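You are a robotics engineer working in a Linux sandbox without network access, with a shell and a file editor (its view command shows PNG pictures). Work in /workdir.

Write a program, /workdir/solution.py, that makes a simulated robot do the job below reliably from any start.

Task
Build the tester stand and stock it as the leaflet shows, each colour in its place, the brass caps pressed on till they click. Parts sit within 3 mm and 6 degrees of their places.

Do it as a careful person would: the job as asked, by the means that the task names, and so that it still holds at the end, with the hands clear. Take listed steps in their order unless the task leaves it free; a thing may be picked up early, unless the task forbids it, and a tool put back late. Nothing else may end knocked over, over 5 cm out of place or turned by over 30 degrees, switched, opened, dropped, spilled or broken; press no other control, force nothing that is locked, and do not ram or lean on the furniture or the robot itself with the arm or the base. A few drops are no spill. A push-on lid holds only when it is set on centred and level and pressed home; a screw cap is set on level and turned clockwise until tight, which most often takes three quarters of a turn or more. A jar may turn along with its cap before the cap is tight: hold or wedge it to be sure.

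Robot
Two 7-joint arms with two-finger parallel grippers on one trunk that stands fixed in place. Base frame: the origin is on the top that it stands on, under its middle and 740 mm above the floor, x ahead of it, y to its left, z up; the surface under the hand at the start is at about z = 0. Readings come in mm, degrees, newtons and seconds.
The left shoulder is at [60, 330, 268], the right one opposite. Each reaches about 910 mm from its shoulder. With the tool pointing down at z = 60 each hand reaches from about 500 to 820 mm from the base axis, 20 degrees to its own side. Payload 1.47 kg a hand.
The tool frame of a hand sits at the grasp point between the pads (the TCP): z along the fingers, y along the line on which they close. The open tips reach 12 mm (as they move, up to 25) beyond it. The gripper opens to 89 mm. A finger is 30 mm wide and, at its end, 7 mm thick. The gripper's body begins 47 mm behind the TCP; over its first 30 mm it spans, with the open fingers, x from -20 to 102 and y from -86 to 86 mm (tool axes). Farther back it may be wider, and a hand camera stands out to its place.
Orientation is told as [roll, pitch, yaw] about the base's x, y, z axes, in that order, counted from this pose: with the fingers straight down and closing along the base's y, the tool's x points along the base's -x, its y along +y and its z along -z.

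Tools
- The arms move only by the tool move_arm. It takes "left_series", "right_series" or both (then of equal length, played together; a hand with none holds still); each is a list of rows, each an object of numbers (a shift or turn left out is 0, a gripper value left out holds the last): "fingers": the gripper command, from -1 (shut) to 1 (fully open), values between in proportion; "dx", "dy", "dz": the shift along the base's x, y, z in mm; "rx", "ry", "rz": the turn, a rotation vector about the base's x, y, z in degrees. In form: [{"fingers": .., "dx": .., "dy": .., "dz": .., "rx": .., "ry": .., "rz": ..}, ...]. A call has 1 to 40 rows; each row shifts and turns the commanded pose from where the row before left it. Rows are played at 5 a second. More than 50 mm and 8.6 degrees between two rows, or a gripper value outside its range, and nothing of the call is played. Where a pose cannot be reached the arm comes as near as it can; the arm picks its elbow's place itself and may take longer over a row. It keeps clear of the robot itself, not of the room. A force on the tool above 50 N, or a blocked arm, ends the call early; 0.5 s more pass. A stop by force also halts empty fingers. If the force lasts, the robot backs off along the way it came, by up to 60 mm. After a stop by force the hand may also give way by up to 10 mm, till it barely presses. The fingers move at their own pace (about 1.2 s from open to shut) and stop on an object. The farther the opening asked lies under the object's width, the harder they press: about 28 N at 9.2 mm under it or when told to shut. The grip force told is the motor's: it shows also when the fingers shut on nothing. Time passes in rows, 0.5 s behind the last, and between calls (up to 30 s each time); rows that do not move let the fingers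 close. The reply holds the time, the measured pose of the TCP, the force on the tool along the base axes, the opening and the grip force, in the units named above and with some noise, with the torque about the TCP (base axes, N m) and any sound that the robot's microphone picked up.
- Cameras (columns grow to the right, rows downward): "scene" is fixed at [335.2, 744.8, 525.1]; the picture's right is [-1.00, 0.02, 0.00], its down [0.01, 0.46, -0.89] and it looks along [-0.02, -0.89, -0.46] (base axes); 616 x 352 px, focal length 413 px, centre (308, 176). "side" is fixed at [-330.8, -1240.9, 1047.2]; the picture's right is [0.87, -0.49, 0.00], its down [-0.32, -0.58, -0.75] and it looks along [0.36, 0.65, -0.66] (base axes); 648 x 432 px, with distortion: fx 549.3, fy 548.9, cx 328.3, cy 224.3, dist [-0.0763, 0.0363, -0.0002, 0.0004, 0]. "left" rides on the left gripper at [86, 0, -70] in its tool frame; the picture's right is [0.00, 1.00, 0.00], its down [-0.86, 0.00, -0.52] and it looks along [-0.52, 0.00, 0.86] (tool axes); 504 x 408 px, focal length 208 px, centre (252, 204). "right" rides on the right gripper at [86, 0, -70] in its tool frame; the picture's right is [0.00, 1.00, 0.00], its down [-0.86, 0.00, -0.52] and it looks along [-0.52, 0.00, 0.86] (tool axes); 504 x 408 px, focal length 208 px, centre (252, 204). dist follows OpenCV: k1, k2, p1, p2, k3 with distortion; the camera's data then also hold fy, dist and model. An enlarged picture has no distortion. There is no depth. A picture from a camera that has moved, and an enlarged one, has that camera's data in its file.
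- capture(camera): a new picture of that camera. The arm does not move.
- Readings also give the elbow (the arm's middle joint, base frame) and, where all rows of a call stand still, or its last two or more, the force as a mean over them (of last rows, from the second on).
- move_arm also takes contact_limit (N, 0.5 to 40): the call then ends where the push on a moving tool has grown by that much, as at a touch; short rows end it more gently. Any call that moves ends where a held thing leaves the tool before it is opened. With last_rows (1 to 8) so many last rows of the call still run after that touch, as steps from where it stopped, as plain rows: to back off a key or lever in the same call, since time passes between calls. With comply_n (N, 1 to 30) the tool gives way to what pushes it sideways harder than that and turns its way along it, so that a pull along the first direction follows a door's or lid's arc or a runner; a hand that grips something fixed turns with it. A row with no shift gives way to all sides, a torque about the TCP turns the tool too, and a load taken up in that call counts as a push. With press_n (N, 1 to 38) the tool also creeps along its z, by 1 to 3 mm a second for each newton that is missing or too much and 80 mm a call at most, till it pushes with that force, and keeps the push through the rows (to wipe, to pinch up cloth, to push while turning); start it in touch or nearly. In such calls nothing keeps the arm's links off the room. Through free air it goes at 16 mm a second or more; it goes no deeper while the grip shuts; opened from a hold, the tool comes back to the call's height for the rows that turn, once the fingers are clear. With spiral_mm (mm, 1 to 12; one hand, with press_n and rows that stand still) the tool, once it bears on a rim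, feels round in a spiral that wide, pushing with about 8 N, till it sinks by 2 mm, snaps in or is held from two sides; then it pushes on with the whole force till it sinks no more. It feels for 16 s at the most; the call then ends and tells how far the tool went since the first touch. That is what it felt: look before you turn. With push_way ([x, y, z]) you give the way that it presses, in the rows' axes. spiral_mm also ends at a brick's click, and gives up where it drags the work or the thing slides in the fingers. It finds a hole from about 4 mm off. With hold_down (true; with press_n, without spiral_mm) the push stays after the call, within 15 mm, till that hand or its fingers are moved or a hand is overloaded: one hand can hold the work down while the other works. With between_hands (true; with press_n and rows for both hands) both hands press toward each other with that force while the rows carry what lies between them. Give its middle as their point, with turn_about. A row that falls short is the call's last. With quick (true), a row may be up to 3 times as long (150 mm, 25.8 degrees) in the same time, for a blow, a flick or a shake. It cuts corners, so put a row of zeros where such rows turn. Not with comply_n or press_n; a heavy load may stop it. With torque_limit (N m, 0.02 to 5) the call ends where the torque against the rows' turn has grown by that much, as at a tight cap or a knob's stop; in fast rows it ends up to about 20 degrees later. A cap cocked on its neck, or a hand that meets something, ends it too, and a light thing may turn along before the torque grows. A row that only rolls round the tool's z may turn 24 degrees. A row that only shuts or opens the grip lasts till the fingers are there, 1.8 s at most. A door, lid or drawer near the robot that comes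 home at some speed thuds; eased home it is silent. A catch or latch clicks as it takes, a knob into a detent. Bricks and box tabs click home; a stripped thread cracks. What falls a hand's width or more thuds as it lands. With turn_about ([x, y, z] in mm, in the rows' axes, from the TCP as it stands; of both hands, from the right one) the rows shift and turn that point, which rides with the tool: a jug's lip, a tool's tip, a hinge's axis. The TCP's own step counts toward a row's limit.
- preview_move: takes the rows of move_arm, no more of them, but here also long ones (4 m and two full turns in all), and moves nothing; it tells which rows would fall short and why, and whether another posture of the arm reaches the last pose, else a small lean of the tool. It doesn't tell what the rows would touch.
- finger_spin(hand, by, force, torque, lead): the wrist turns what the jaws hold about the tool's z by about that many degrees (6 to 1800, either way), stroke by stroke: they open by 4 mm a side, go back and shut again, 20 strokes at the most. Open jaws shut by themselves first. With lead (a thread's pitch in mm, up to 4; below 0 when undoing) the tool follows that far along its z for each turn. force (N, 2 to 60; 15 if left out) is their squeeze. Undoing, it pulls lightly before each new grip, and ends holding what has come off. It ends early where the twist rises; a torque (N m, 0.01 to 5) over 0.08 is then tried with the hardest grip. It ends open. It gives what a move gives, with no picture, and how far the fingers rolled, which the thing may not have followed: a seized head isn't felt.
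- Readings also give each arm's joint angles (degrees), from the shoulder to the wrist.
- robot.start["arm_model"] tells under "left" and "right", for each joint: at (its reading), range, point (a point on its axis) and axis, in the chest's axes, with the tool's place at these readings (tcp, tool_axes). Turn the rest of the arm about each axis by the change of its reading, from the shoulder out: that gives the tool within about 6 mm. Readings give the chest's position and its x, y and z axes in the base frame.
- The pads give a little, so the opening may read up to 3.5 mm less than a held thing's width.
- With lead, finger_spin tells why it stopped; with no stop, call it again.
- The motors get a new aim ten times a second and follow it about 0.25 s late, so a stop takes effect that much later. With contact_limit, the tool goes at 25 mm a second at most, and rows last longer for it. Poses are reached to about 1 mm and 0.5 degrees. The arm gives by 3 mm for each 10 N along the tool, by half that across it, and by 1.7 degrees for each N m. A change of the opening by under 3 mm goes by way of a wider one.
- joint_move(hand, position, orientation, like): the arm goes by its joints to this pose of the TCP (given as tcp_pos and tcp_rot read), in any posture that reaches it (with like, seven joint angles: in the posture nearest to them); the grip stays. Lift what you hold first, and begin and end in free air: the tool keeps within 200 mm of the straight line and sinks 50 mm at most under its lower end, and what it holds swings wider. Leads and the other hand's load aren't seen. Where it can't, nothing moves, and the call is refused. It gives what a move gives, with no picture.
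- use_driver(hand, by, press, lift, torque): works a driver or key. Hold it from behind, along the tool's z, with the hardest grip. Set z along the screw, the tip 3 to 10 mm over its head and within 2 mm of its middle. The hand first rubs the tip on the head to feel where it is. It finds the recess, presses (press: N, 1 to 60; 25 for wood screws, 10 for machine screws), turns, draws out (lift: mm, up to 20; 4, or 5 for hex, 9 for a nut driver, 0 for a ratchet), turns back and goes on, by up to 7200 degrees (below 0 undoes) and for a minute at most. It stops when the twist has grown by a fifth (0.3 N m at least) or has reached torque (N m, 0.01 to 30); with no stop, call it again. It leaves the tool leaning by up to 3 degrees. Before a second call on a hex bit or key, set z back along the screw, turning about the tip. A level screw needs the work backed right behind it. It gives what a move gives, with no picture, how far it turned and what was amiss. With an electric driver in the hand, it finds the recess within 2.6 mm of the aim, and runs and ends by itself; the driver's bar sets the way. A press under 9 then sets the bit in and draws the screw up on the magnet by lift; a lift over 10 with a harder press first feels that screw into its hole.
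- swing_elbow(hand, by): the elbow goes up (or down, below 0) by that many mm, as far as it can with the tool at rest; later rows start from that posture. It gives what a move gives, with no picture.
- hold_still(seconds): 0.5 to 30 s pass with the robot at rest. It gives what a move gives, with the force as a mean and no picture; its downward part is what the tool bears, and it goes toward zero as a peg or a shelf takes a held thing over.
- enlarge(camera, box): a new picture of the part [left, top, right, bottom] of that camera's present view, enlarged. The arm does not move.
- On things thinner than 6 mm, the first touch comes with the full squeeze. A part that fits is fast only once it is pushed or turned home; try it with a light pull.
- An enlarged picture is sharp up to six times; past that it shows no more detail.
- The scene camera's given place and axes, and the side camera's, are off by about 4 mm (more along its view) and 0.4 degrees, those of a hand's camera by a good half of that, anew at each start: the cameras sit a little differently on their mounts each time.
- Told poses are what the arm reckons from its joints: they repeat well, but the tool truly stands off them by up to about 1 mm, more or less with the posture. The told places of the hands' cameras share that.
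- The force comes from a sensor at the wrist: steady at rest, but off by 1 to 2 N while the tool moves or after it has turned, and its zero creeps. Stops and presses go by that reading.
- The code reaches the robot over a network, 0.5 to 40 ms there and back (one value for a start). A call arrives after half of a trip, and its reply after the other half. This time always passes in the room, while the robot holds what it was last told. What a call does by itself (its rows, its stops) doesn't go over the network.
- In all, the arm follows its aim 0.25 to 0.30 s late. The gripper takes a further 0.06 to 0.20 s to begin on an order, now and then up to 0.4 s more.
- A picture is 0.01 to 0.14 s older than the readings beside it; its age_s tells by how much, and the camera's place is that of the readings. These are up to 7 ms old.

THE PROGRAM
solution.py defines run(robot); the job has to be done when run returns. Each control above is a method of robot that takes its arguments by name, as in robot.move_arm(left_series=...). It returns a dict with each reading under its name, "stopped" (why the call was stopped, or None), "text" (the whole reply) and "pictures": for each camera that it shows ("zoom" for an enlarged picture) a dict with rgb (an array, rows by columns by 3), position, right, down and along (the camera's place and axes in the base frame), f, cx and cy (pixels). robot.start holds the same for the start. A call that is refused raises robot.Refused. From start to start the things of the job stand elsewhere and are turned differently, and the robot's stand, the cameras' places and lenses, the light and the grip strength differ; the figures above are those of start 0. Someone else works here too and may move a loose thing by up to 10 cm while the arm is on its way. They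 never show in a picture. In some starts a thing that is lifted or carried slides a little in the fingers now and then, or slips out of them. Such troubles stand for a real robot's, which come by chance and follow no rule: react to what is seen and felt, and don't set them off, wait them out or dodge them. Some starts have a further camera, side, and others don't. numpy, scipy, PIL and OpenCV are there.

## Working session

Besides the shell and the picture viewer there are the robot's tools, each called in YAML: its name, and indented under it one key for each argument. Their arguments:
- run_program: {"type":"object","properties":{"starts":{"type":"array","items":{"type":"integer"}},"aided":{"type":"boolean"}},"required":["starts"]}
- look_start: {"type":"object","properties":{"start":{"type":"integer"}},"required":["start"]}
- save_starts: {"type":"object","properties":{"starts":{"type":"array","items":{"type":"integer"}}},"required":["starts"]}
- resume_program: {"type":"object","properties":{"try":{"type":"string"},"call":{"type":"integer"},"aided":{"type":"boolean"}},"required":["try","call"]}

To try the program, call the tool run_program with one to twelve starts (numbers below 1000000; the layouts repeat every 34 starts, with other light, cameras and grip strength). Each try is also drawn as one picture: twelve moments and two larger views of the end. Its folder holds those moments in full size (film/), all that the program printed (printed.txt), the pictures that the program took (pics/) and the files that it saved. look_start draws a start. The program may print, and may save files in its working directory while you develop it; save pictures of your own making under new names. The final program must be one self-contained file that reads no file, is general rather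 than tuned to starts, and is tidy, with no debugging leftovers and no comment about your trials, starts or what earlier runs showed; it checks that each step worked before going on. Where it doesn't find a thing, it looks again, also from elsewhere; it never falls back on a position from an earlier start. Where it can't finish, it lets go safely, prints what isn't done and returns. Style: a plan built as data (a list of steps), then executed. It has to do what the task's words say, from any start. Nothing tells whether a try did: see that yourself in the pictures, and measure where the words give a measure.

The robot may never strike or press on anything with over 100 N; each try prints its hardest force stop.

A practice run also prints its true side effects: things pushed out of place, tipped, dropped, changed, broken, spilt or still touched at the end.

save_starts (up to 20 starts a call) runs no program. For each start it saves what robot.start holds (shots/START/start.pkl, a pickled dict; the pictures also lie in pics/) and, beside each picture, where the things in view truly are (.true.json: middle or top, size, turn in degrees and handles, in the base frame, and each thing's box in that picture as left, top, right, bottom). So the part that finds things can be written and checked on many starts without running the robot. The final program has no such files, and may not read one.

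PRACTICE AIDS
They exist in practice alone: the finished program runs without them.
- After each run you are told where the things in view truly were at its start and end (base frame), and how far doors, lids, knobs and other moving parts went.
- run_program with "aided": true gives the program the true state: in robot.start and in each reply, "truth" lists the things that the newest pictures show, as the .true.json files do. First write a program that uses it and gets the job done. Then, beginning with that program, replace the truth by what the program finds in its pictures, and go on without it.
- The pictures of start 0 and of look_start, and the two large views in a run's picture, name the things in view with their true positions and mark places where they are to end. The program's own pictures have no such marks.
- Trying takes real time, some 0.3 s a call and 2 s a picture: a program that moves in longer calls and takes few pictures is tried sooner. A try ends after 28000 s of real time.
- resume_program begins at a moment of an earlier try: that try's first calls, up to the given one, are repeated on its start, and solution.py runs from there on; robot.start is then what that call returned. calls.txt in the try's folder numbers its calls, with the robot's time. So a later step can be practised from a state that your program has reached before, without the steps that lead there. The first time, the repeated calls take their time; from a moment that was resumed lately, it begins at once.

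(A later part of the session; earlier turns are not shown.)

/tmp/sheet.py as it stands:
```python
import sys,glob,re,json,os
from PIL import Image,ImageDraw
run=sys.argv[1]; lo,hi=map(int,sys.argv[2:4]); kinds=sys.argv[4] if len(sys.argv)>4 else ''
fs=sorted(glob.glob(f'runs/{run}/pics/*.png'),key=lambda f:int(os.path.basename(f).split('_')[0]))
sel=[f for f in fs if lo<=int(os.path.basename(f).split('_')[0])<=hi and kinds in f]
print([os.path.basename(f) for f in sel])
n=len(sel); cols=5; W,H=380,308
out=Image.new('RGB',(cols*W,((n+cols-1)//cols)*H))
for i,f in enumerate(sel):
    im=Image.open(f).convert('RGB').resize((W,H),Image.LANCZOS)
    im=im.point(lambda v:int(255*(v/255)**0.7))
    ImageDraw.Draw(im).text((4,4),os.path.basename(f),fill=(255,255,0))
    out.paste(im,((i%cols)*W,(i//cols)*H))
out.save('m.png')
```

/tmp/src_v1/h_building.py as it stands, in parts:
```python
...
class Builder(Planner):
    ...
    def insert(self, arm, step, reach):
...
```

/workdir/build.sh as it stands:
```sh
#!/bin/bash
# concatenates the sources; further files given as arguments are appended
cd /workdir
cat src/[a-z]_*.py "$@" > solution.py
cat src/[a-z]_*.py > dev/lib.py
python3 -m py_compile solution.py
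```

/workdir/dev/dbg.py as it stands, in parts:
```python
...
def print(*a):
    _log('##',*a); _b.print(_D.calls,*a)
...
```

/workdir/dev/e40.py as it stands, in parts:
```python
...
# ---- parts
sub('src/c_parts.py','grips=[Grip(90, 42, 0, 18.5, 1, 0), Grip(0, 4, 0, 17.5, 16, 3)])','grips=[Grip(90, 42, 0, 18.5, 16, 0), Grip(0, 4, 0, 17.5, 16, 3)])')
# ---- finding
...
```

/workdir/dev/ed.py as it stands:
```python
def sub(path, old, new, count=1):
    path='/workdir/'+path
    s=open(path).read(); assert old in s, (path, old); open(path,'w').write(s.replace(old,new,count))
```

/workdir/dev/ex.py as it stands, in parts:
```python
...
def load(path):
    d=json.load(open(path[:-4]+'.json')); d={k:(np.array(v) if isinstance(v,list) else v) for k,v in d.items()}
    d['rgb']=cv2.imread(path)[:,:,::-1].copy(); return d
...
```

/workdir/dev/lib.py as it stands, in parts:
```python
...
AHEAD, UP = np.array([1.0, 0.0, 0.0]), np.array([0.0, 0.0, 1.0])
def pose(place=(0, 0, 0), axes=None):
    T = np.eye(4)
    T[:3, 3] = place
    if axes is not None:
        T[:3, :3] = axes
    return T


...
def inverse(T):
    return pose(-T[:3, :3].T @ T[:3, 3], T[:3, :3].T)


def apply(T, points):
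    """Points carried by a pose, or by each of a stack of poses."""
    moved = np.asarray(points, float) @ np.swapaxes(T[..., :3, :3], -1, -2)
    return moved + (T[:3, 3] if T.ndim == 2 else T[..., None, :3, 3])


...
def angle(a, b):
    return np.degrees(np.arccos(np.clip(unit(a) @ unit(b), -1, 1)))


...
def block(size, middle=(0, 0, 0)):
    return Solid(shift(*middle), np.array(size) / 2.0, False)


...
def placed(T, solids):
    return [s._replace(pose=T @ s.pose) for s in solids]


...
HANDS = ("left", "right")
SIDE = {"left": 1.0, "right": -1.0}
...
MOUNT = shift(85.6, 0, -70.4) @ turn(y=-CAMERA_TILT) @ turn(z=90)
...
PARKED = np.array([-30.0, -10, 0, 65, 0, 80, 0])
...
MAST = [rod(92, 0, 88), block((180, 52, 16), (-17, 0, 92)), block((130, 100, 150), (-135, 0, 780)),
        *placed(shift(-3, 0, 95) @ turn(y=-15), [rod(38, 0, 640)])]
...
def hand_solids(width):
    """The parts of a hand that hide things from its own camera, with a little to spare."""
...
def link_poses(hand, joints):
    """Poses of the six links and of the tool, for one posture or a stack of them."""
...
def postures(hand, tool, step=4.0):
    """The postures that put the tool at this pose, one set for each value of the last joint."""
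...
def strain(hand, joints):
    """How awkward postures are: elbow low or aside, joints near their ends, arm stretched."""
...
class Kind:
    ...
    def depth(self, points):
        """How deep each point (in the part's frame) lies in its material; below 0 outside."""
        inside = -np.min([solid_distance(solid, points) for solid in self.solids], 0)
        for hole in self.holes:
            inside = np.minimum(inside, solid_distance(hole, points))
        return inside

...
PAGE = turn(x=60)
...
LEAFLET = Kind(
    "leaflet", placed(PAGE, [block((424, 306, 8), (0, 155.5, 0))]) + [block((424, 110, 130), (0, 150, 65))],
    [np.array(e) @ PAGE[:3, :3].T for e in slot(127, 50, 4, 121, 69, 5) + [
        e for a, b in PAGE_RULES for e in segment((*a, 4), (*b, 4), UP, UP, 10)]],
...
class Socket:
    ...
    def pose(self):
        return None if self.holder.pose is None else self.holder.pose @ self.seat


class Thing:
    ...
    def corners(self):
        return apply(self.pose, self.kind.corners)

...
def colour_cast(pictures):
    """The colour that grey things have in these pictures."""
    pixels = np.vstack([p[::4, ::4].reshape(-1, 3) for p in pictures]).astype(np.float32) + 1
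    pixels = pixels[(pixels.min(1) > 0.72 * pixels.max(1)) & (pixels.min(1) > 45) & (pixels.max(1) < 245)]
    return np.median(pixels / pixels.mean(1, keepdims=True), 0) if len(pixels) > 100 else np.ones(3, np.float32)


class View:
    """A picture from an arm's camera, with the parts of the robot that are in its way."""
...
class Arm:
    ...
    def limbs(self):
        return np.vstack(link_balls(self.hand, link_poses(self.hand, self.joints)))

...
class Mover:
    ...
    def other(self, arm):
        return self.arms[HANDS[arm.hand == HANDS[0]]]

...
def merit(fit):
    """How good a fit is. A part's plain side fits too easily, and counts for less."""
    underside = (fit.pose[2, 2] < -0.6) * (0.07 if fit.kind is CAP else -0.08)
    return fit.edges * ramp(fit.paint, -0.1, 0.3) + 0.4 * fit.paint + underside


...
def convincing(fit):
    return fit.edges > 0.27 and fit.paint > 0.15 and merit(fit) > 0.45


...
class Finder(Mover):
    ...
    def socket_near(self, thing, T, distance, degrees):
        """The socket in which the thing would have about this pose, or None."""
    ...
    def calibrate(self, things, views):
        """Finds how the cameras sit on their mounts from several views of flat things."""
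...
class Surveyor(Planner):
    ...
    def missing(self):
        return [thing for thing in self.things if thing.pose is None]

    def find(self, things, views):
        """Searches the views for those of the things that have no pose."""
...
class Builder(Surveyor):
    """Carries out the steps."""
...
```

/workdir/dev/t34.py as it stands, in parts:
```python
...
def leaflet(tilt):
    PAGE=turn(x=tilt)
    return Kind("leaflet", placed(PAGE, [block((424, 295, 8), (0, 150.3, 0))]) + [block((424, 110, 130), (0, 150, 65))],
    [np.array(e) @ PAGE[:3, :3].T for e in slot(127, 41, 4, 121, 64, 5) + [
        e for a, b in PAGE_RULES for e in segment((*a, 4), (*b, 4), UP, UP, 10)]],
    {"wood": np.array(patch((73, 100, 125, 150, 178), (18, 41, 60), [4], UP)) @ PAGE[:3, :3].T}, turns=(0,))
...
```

```bash
cd /workdir && sed -n 1006,1110p solution.py
```

```text
# ---------------------------------------------------------------- moving

CRUISE = 120.0
HOVER = 110.0
UNSEEN_TOP = 245.0
UNSEEN = block((500, 1800, UNSEEN_TOP), (550, 0, UNSEEN_TOP / 2))

# Leeway to things, mast, own arm and other arm, of the hand and below it, that makes a posture easy.
AT_EASE = (0, 0, 25, 0, 0, 0)

# Each search for a way tries so many more stopovers, which have a load so much above its ends.
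ROUTE_SEARCHES = ((0, 0, 0), (40, -100, 60), (200, -100, 110), (60, 110, 170), (150, 110, 500), (400, -500, 500))


def fences(wall, right, left):
    """Solids that keep the arms off the wall, and out of the unseen room beside the table's ends."""
    return [block((200, 4000, 4000), (wall + 100, 0, 0)),
            *(block((600, 600, 2000), (-130, y, 0)) for y in (min(right, -520) - 300, max(left, 520) + 300))]


class Setback(Exception):
    """A step did not work out and has to be planned afresh."""


class Arm:
    """One arm: its readings, its commanded pose, its camera's error and what it holds."""

    def __init__(self, hand):
        self.hand = hand
        self.mount, self.cast = np.eye(4), np.ones(3)
        self.aim = self.wide = self.load = self.hold = self.gripped = None

    def read(self, reply):
        def value(name):
            return np.array(reply[f"{self.hand}_{name}"], float)

        attitude = Rotation.from_euler("xyz", value("tcp_rot"), degrees=True).as_matrix()
        self.tool = pose(value("tcp_pos"), attitude) @ DOWN
        self.joints, self.force = value("joint angles"), value("force")
        self.width, self.squeeze = float(value("width")), float(value("grasp_force"))
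        if self.aim is None or max(gap(self.aim, self.tool)) > 2.5:
            self.aim = self.tool
        if self.load:
            self.load.pose = self.tool @ self.hold

    def check_load(self):
        """The jaws shut further when their load slips out."""
        if self.load and self.width < self.gripped - 2.5:
            thing, self.load = self.load, None
            thing.lose()
            raise Setback(f"the {thing} slipped out of the fingers")

    def body(self):
        """Balls that fill the hand and its load, in the tool frame."""
        balls = hand_balls(self.width)
        return np.vstack([balls, carried(self.hold, self.load.kind.balls)]) if self.load else balls

    def limbs(self):
        return np.vstack(link_balls(self.hand, link_poses(self.hand, self.joints)))

    def balls(self):
        return np.vstack([self.limbs(), carried(self.tool, self.body())])


class Mover:
    """Moves the two arms among the things that are known to stand on the table."""

    def __init__(self, robot):
        self.robot = robot
        self.arms = {hand: Arm(hand) for hand in HANDS}
        self.things, self.keep_out, self.clicked = [], [], False
        self.random = np.random.default_rng(0)
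        self.read(robot.start)

    def read(self, reply):
        self.clicked |= bool(re.search(r"heard:.*(click|snap)", reply.get("text", "")))
        for arm in self.arms.values():
            arm.read(reply)
        for arm in self.arms.values():
            arm.check_load()
        return reply

    def other(self, arm):
        return self.arms[HANDS[arm.hand == HANDS[0]]]

    def resting(self, *but):
        """The things with a known place on the table."""
        held = [arm.load for arm in self.arms.values()]
        return [thing for thing in self.things if thing.pose is not None and thing not in (*but, *held)]

    def solids(self, *but):
        return [solid for thing in self.resting(*but) for solid in thing.solids()]

    def arm_room(self, arm, joints, body, solids, others=None):
        """Room that the links have to spare in each posture: to things, mast, arm and other arm."""
        links = link_poses(arm.hand, joints)
        limbs, tool = link_balls(arm.hand, links), carried(links[-1], body)
        moving = np.concatenate(limbs[1:], -2)
        far_end = np.concatenate([moving, tool], -2)
        others = self.other(arm).balls() if others is None else others
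        return np.stack([room(moving, solids + self.keep_out + [TABLE]) - 20, room(moving, MAST) - 15,
                         self_room(limbs, tool) - 22, ball_room(far_end, others) - 35], -1)

    def leeway(self, arm, joints, floor):
        """Each kind of room that an arm on its way has to spare, for each posture."""
```

```bash
cd /workdir && cat > dev/resurvey.py <<'E'
"""Offline: repeats the first survey on the recorded sweep pictures of a run."""
import sys,glob,json,os,time
sys.path.insert(0,'/workdir/dev')
import importlib
lib=importlib.import_module(os.environ.get('LIB','lib')); globals().update({k:v for k,v in vars(lib).items() if not k.startswith('__')})
np.set_printoptions(suppress=True,precision=1,linewidth=200)
def pic(p):
    j=json.load(open(p[:-4]+'.json')); j['rgb']=cv2.imread(p)[:,:,::-1]; return j
def setup(run,seed):
    P=sorted((p for p in glob.glob(f'/workdir/runs/{run}/pics/*.png') if '/000_' not in p),key=lambda p:int(p.split('/')[-1].split('_')[0]))
    wides={'left':pic(P[0]),'right':pic(P[1])}
    class R:
        start={f'{h}_{k}':v for h in HANDS for k,v in {'tcp_pos':[300,SIDE[h]*400,400],'tcp_rot':[0,0,0],'joint angles':PARKED,'force':[0,0,0],'width':88.8,'grasp_force':0}.items()}
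        def capture(s,camera): return {'pictures':{camera:wides[camera]}}
    b=Builder(R()); b.random=np.random.default_rng(seed); views=[]
    for p in P[2:]:
        if 'zoom' not in p: break
        j=pic(p); hand='left' if j['position'][1]>0 else 'right'; a=b.arms[hand]
        u,_,vt=np.linalg.svd(np.c_[j['right'],j['down'],j['along']])
        a.tool=pose(j['position'],u@vt)@inverse(MOUNT)
        q=postures(hand,a.tool); a.joints=q[np.argmin(strain(hand,q))]
        o=b.other(a); o.joints=PARKED; o.tool=link_poses(o.hand,PARKED)[-1]
        balls=np.vstack([a.limbs(),o.balls()])
        views.append(View(j,a,placed(a.tool,hand_solids(a.width))+MAST+[block([1.8*r]*3,at) for *at,r in balls]))
    flat=[b.base,b.rack,b.board]
    for arm in b.arms.values():
        arm.cast=colour_cast([arm.wide['rgb']]+[v.rgb for v in views if v.arm is arm])
    for count in (1,4):
        b.find(b.things[:count],views); b.calibrate(flat,views)
    return b,views
if __name__=='__main__':
    for a in sys.argv[1:]:
        run,seed=a.split(':'); t=time.time()
        b,views=setup(run,int(seed))
        old=b.search
        def search(thing,vs):
            f=old(thing,vs)
            if not b.socket_near(thing,f.pose,3,6):
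                m=apply(f.pose,thing.kind.middle)
                print('  ',thing,'%d/%d n%d m%.2f'%(100*f.edges,100*f.paint,f.count,merit(f)),m,round(angle(f.pose[:3,2],UP)),'leaflet frame',apply(inverse(b.leaflet.pose),m),'' if convincing(f) else 'BAD')
            return f
        b.search=search
        b.find(b.parts,views)
        print(run,len(views),'missing',[str(t) for t in b.missing()],'%.0fs'%(time.time()-t),flush=True)
E
(python3 dev/resurvey.py 039_start183:0 039_start183:2 > /tmp/a.txt 2>&1 &  python3 dev/resurvey.py 039_start183:1 039_start183:3 > /tmp/b.txt 2>&1; wait); cat /tmp/a.txt; grep -h "yellow serum\|missing" /tmp/b.txt; python3 /tmp/sheet.py 039_start183 3 31 zoom
```

```text
   shelf 70/95 n680 m1.09 [ 220.9 -619.2   10. ] 1 leaflet frame [ 796.7 -283.6    9.8] 
   purple serum bottle 44/77 n293 m0.75 [447.3 -36.7  47.5] 0 leaflet frame [213.8 -58.6  48.8] 
   pink serum bottle 39/69 n325 m0.67 [360.  279.6  55.9] 2 leaflet frame [-102.3 -146.7   57.9] 
   green serum bottle 45/53 n239 m0.67 [235.4 198.2  55.8] 0 leaflet frame [ -20.6 -271.    57.5] 
   yellow serum bottle 38/45 n363 m0.57 [263.4 366.7  47.4] 0 leaflet frame [-189.2 -243.5   49.5] 
   purple cream jar 49/92 n441 m0.87 [268.6 314.6  23.9] 16 leaflet frame [-137.1 -238.1   25.8] 
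   pink cream jar 51/97 n500 m0.91 [381.  352.9  19.7] 5 leaflet frame [-175.7 -125.8   21.9] 
   green cream jar 53/91 n502 m0.90 [128.8 123.4  19.7] 1 leaflet frame [  54.3 -377.4   21.1] 
   yellow cream jar 53/70 n474 m0.82 [ 131.1 -104.9   20.9] 2 leaflet frame [ 282.7 -374.7   21.8] 
   brass cap 66/95 n217 m1.05 [284.5 218.9  15.1] 2 leaflet frame [ -41.5 -222.    16.9] 
   brass cap 60/94 n191 m0.98 [376.1 205.2  15. ] 8 leaflet frame [ -28.1 -130.3   16.8] 
039_start183 8 missing [] 157s
   shelf 70/95 n680 m1.08 [ 220.9 -619.2    9.9] 1 leaflet frame [ 796.8 -283.5    9.5] 
   purple serum bottle 43/76 n293 m0.74 [447.4 -36.8  47.4] 0 leaflet frame [213.9 -58.4  48.6] 
   pink serum bottle 39/69 n326 m0.67 [359.9 279.6  56.5] 2 leaflet frame [-102.3 -146.6   58.6] 
   green serum bottle 44/53 n238 m0.66 [235.4 198.1  55.6] 0 leaflet frame [ -20.4 -271.    57.5] 
   yellow serum bottle 38/49 n363 m0.58 [261.9 367.6  47. ] 4 leaflet frame [-190.  -244.9   49.4] 
   purple cream jar 49/92 n430 m0.87 [268.6 314.6  23.7] 16 leaflet frame [-137.1 -238.1   25.9] 
   pink cream jar 52/97 n497 m0.91 [381.  352.9  19.8] 5 leaflet frame [-175.7 -125.8   22.1] 
   green cream jar 53/91 n504 m0.90 [128.8 123.4  19.7] 1 leaflet frame [  54.4 -377.3   21.4] 
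   yellow cream jar 53/69 n474 m0.81 [ 131.  -104.9   20.8] 2 leaflet frame [ 282.7 -374.6   21.9] 
   brass cap 66/95 n217 m1.05 [284.5 218.9  15.1] 2 leaflet frame [ -41.5 -221.9   17. ] 
   brass cap 62/94 n209 m1.01 [376.2 205.2  15.1] 8 leaflet frame [ -28.  -130.2   17. ] 
039_start183 8 missing [] 146s
   yellow serum bottle 34/63 n33 m0.59 [553.6  17.2  33.8] 61 leaflet frame [159.6  47.7  35.2] 
039_start183 8 missing [] 157s
   yellow serum bottle 38/45 n360 m0.57 [263.2 366.7  46.8] 0 leaflet frame [-189.2 -243.6   48.9] 
039_start183 8 missing [] 148s
['007_zoom.png', '011_zoom.png', '014_zoom.png', '016_zoom.png', '021_zoom.png', '025_zoom.png', '028_zoom.png', '030_zoom.png']
```

View /workdir/m.png

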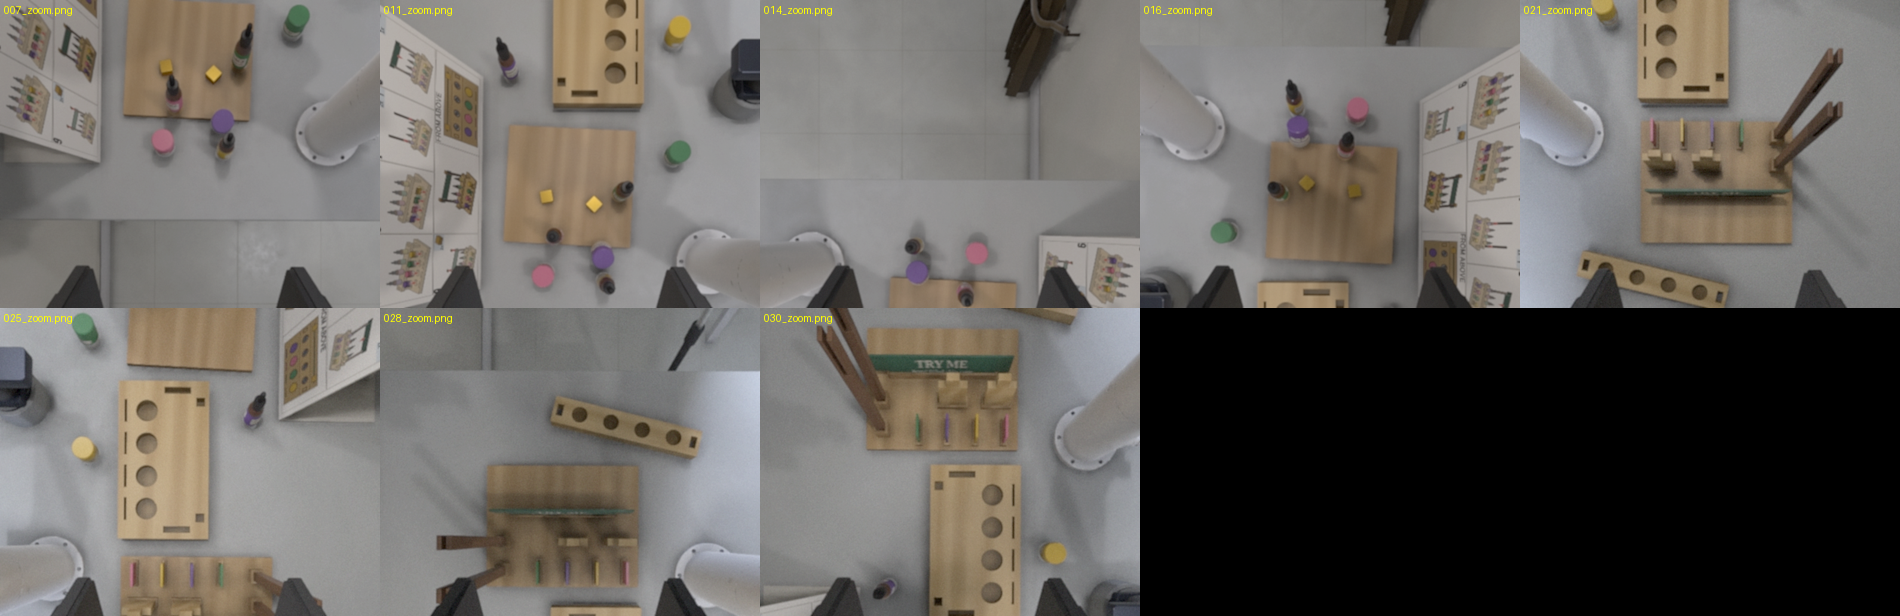

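```bash
cd /workdir && cp -r src dev/src_039 && cp dev/lib.py dev/lib039.py && python3 - <<'E'
import sys; sys.path.insert(0,'dev')
from ed import sub
sub('src/c_parts.py','''    "leaflet", placed(PAGE, [block((424, 306, 8), (0, 155.5, 0))]) + [block((424, 110, 130), (0, 150, 65))],
''','''    "leaflet", placed(PAGE, [block((424, 306, 8), (0, 155.5, 0)), block((424, 255, 44), (0, 152.5, -18))])
    + [block((424, 110, 130), (0, 150, 65))],
''')
E
cat src/[a-z]_*.py > dev/lib.py
cat > /tmp/t.py <<'E'
import sys; sys.path.insert(0,'/workdir/dev')
import numpy as np, lib, lib039
for L in (lib039,lib):
    k=L.LEAFLET; print(k.middle,k.radius,k.corners.min(0),k.corners.max(0),len(k.balls))
    print(k.depth(np.array([[159.6,47.7,35.2],[0,30,15],[0,15,10],[0,-5,10],[0,70,20],[0,60,110]])))
E
python3 /tmp/t.py; grep -n "LEAFLET\|\.leaflet" src/*.py | cut -c1-170
(python3 dev/resurvey.py 039_start183:1 > /tmp/a.txt 2>&1 &  python3 dev/resurvey.py 039_start184:1 > /tmp/b.txt 2>&1; wait); cat /tmp/a.txt /tmp/b.txt
```

```text
[  0.         101.39294919 134.58441853] 271.64570066376837 [-212.           -2.21410162    0.        ] [212.         205.         269.16883707] 60
[-19.70941176 -14.48076211  -3.99038106  -5.33012702 -25.
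   0.96152423]
[  0.         101.39294919 134.58441853] 271.64570066376837 [-212.           -2.21410162    0.        ] [212.         205.         269.16883707] 108
[ 16.29058824   2.99038106  -3.99038106  -5.33012702 -10.62177826
   0.96152423]
src/c_parts.py:225:LEAFLET = Kind(
src/f_finding.py:115:            depth[near] = np.maximum(depth[near], other.kind.depth(points[near]) - 3 * (other.kind is LEAFLET))
src/h_building.py:49:        self.base, self.leaflet, self.rack, self.board = (Thing(kind) for kind in (BASE, LEAFLET, RACK, BOARD))
src/h_building.py:55:        self.things = [self.base, self.leaflet, self.rack, self.board, *self.parts]
src/h_building.py:106:            colours = self.leaflet.pose is not None and self.read_leaflet(self.leaflet, views)
src/h_building.py:112:        self.keep_out = fences(self.leaflet.pose[0, 3] + 241, min(sides) - 120, max(sides) + 120)
   shelf 70/95 n681 m1.09 [ 220.9 -619.2    9.9] 1 leaflet frame [ 796.8 -283.5    9.5] 
   purple serum bottle 44/77 n293 m0.75 [447.4 -36.7  47.4] 0 leaflet frame [213.9 -58.5  48.6] 
   pink serum bottle 39/70 n325 m0.67 [359.9 279.6  56.4] 2 leaflet frame [-102.3 -146.7   58.4] 
   green serum bottle 45/53 n238 m0.67 [235.4 198.2  55.7] 0 leaflet frame [ -20.5 -271.    57.5] 
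   yellow serum bottle 38/45 n360 m0.57 [263.3 366.7  46.9] 0 leaflet frame [-189.1 -243.5   49.2] 
   purple cream jar 49/93 n439 m0.87 [268.6 314.6  23.8] 16 leaflet frame [-137.1 -238.1   25.9] 
   pink cream jar 52/97 n500 m0.91 [381.  352.9  19.7] 5 leaflet frame [-175.7 -125.8   22. ] 
   green cream jar 52/91 n503 m0.90 [128.9 123.4  19.7] 1 leaflet frame [  54.4 -377.4   21.3] 
   yellow cream jar 53/70 n474 m0.82 [ 131.1 -104.9   20.9] 2 leaflet frame [ 282.7 -374.6   21.9] 
   brass cap 66/95 n217 m1.05 [284.5 218.9  15.3] 3 leaflet frame [ -41.5 -221.9   17.1] 
   brass cap 62/94 n209 m1.00 [376.2 205.3  15.2] 8 leaflet frame [ -28.1 -130.2   17. ] 
039_start183 8 missing [] 149s
   shelf 78/97 n776 m1.18 [ 405.6 -556.    17.1] 9 leaflet frame [ 738.4 -135.5   16.5] 
   purple serum bottle 47/75 n348 m0.78 [360.4 352.9  47.9] 0 leaflet frame [-171.3 -113.2   48.8] 
   pink serum bottle 47/78 n266 m0.79 [352.5 251.1  57.2] 2 leaflet frame [ -70.3 -128.6   57.9] 
   green serum bottle 57/82 n290 m0.90 [117.5 208.2  47.5] 0 leaflet frame [ -44.9 -366.1   47.7] 
   yellow serum bottle 58/82 n332 m0.91 [503.5 -98.2  48.8] 0 leaflet frame [289.3  -3.9  49.2] 
   purple cream jar 54/93 n375 m0.92 [410.7 174.9  29.4] 3 leaflet frame [ 10.  -76.2  30.1] 
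   pink cream jar 54/94 n431 m0.92 [331.5 127.1  29.8] 1 leaflet frame [  51.8 -158.8   30.3] 
   green cream jar 59/95 n514 m0.98 [247.4 366.7  20.9] 1 leaflet frame [-193.4 -224.8   21.7] 
   yellow cream jar 63/92 n328 m1.01 [415.5  43.3  25.9] 17 leaflet frame [141.5 -81.2  26.4] 
   brass cap 68/95 n241 m1.07 [410.8 -65.1   8.2] 4 leaflet frame [249.3 -93.8   8.4] 
   brass cap 59/92 n149 m0.97 [198.2  56.5  14.5] 31 leaflet frame [ 112.2 -296.9   14.6] 
039_start184 8 missing [] 125s
```

```bash
cd /workdir && ./build.sh && cp solution.py cand_1941.py && diff cand_1900.py solution.py; awk 'length>120' solution.py | wc -l
```

```text
578c578,579
<     "leaflet", placed(PAGE, [block((424, 306, 8), (0, 155.5, 0))]) + [block((424, 110, 130), (0, 150, 65))],
---
>     "leaflet", placed(PAGE, [block((424, 306, 8), (0, 155.5, 0)), block((424, 255, 44), (0, 152.5, -18))])
>     + [block((424, 110, 130), (0, 150, 65))],
0
```

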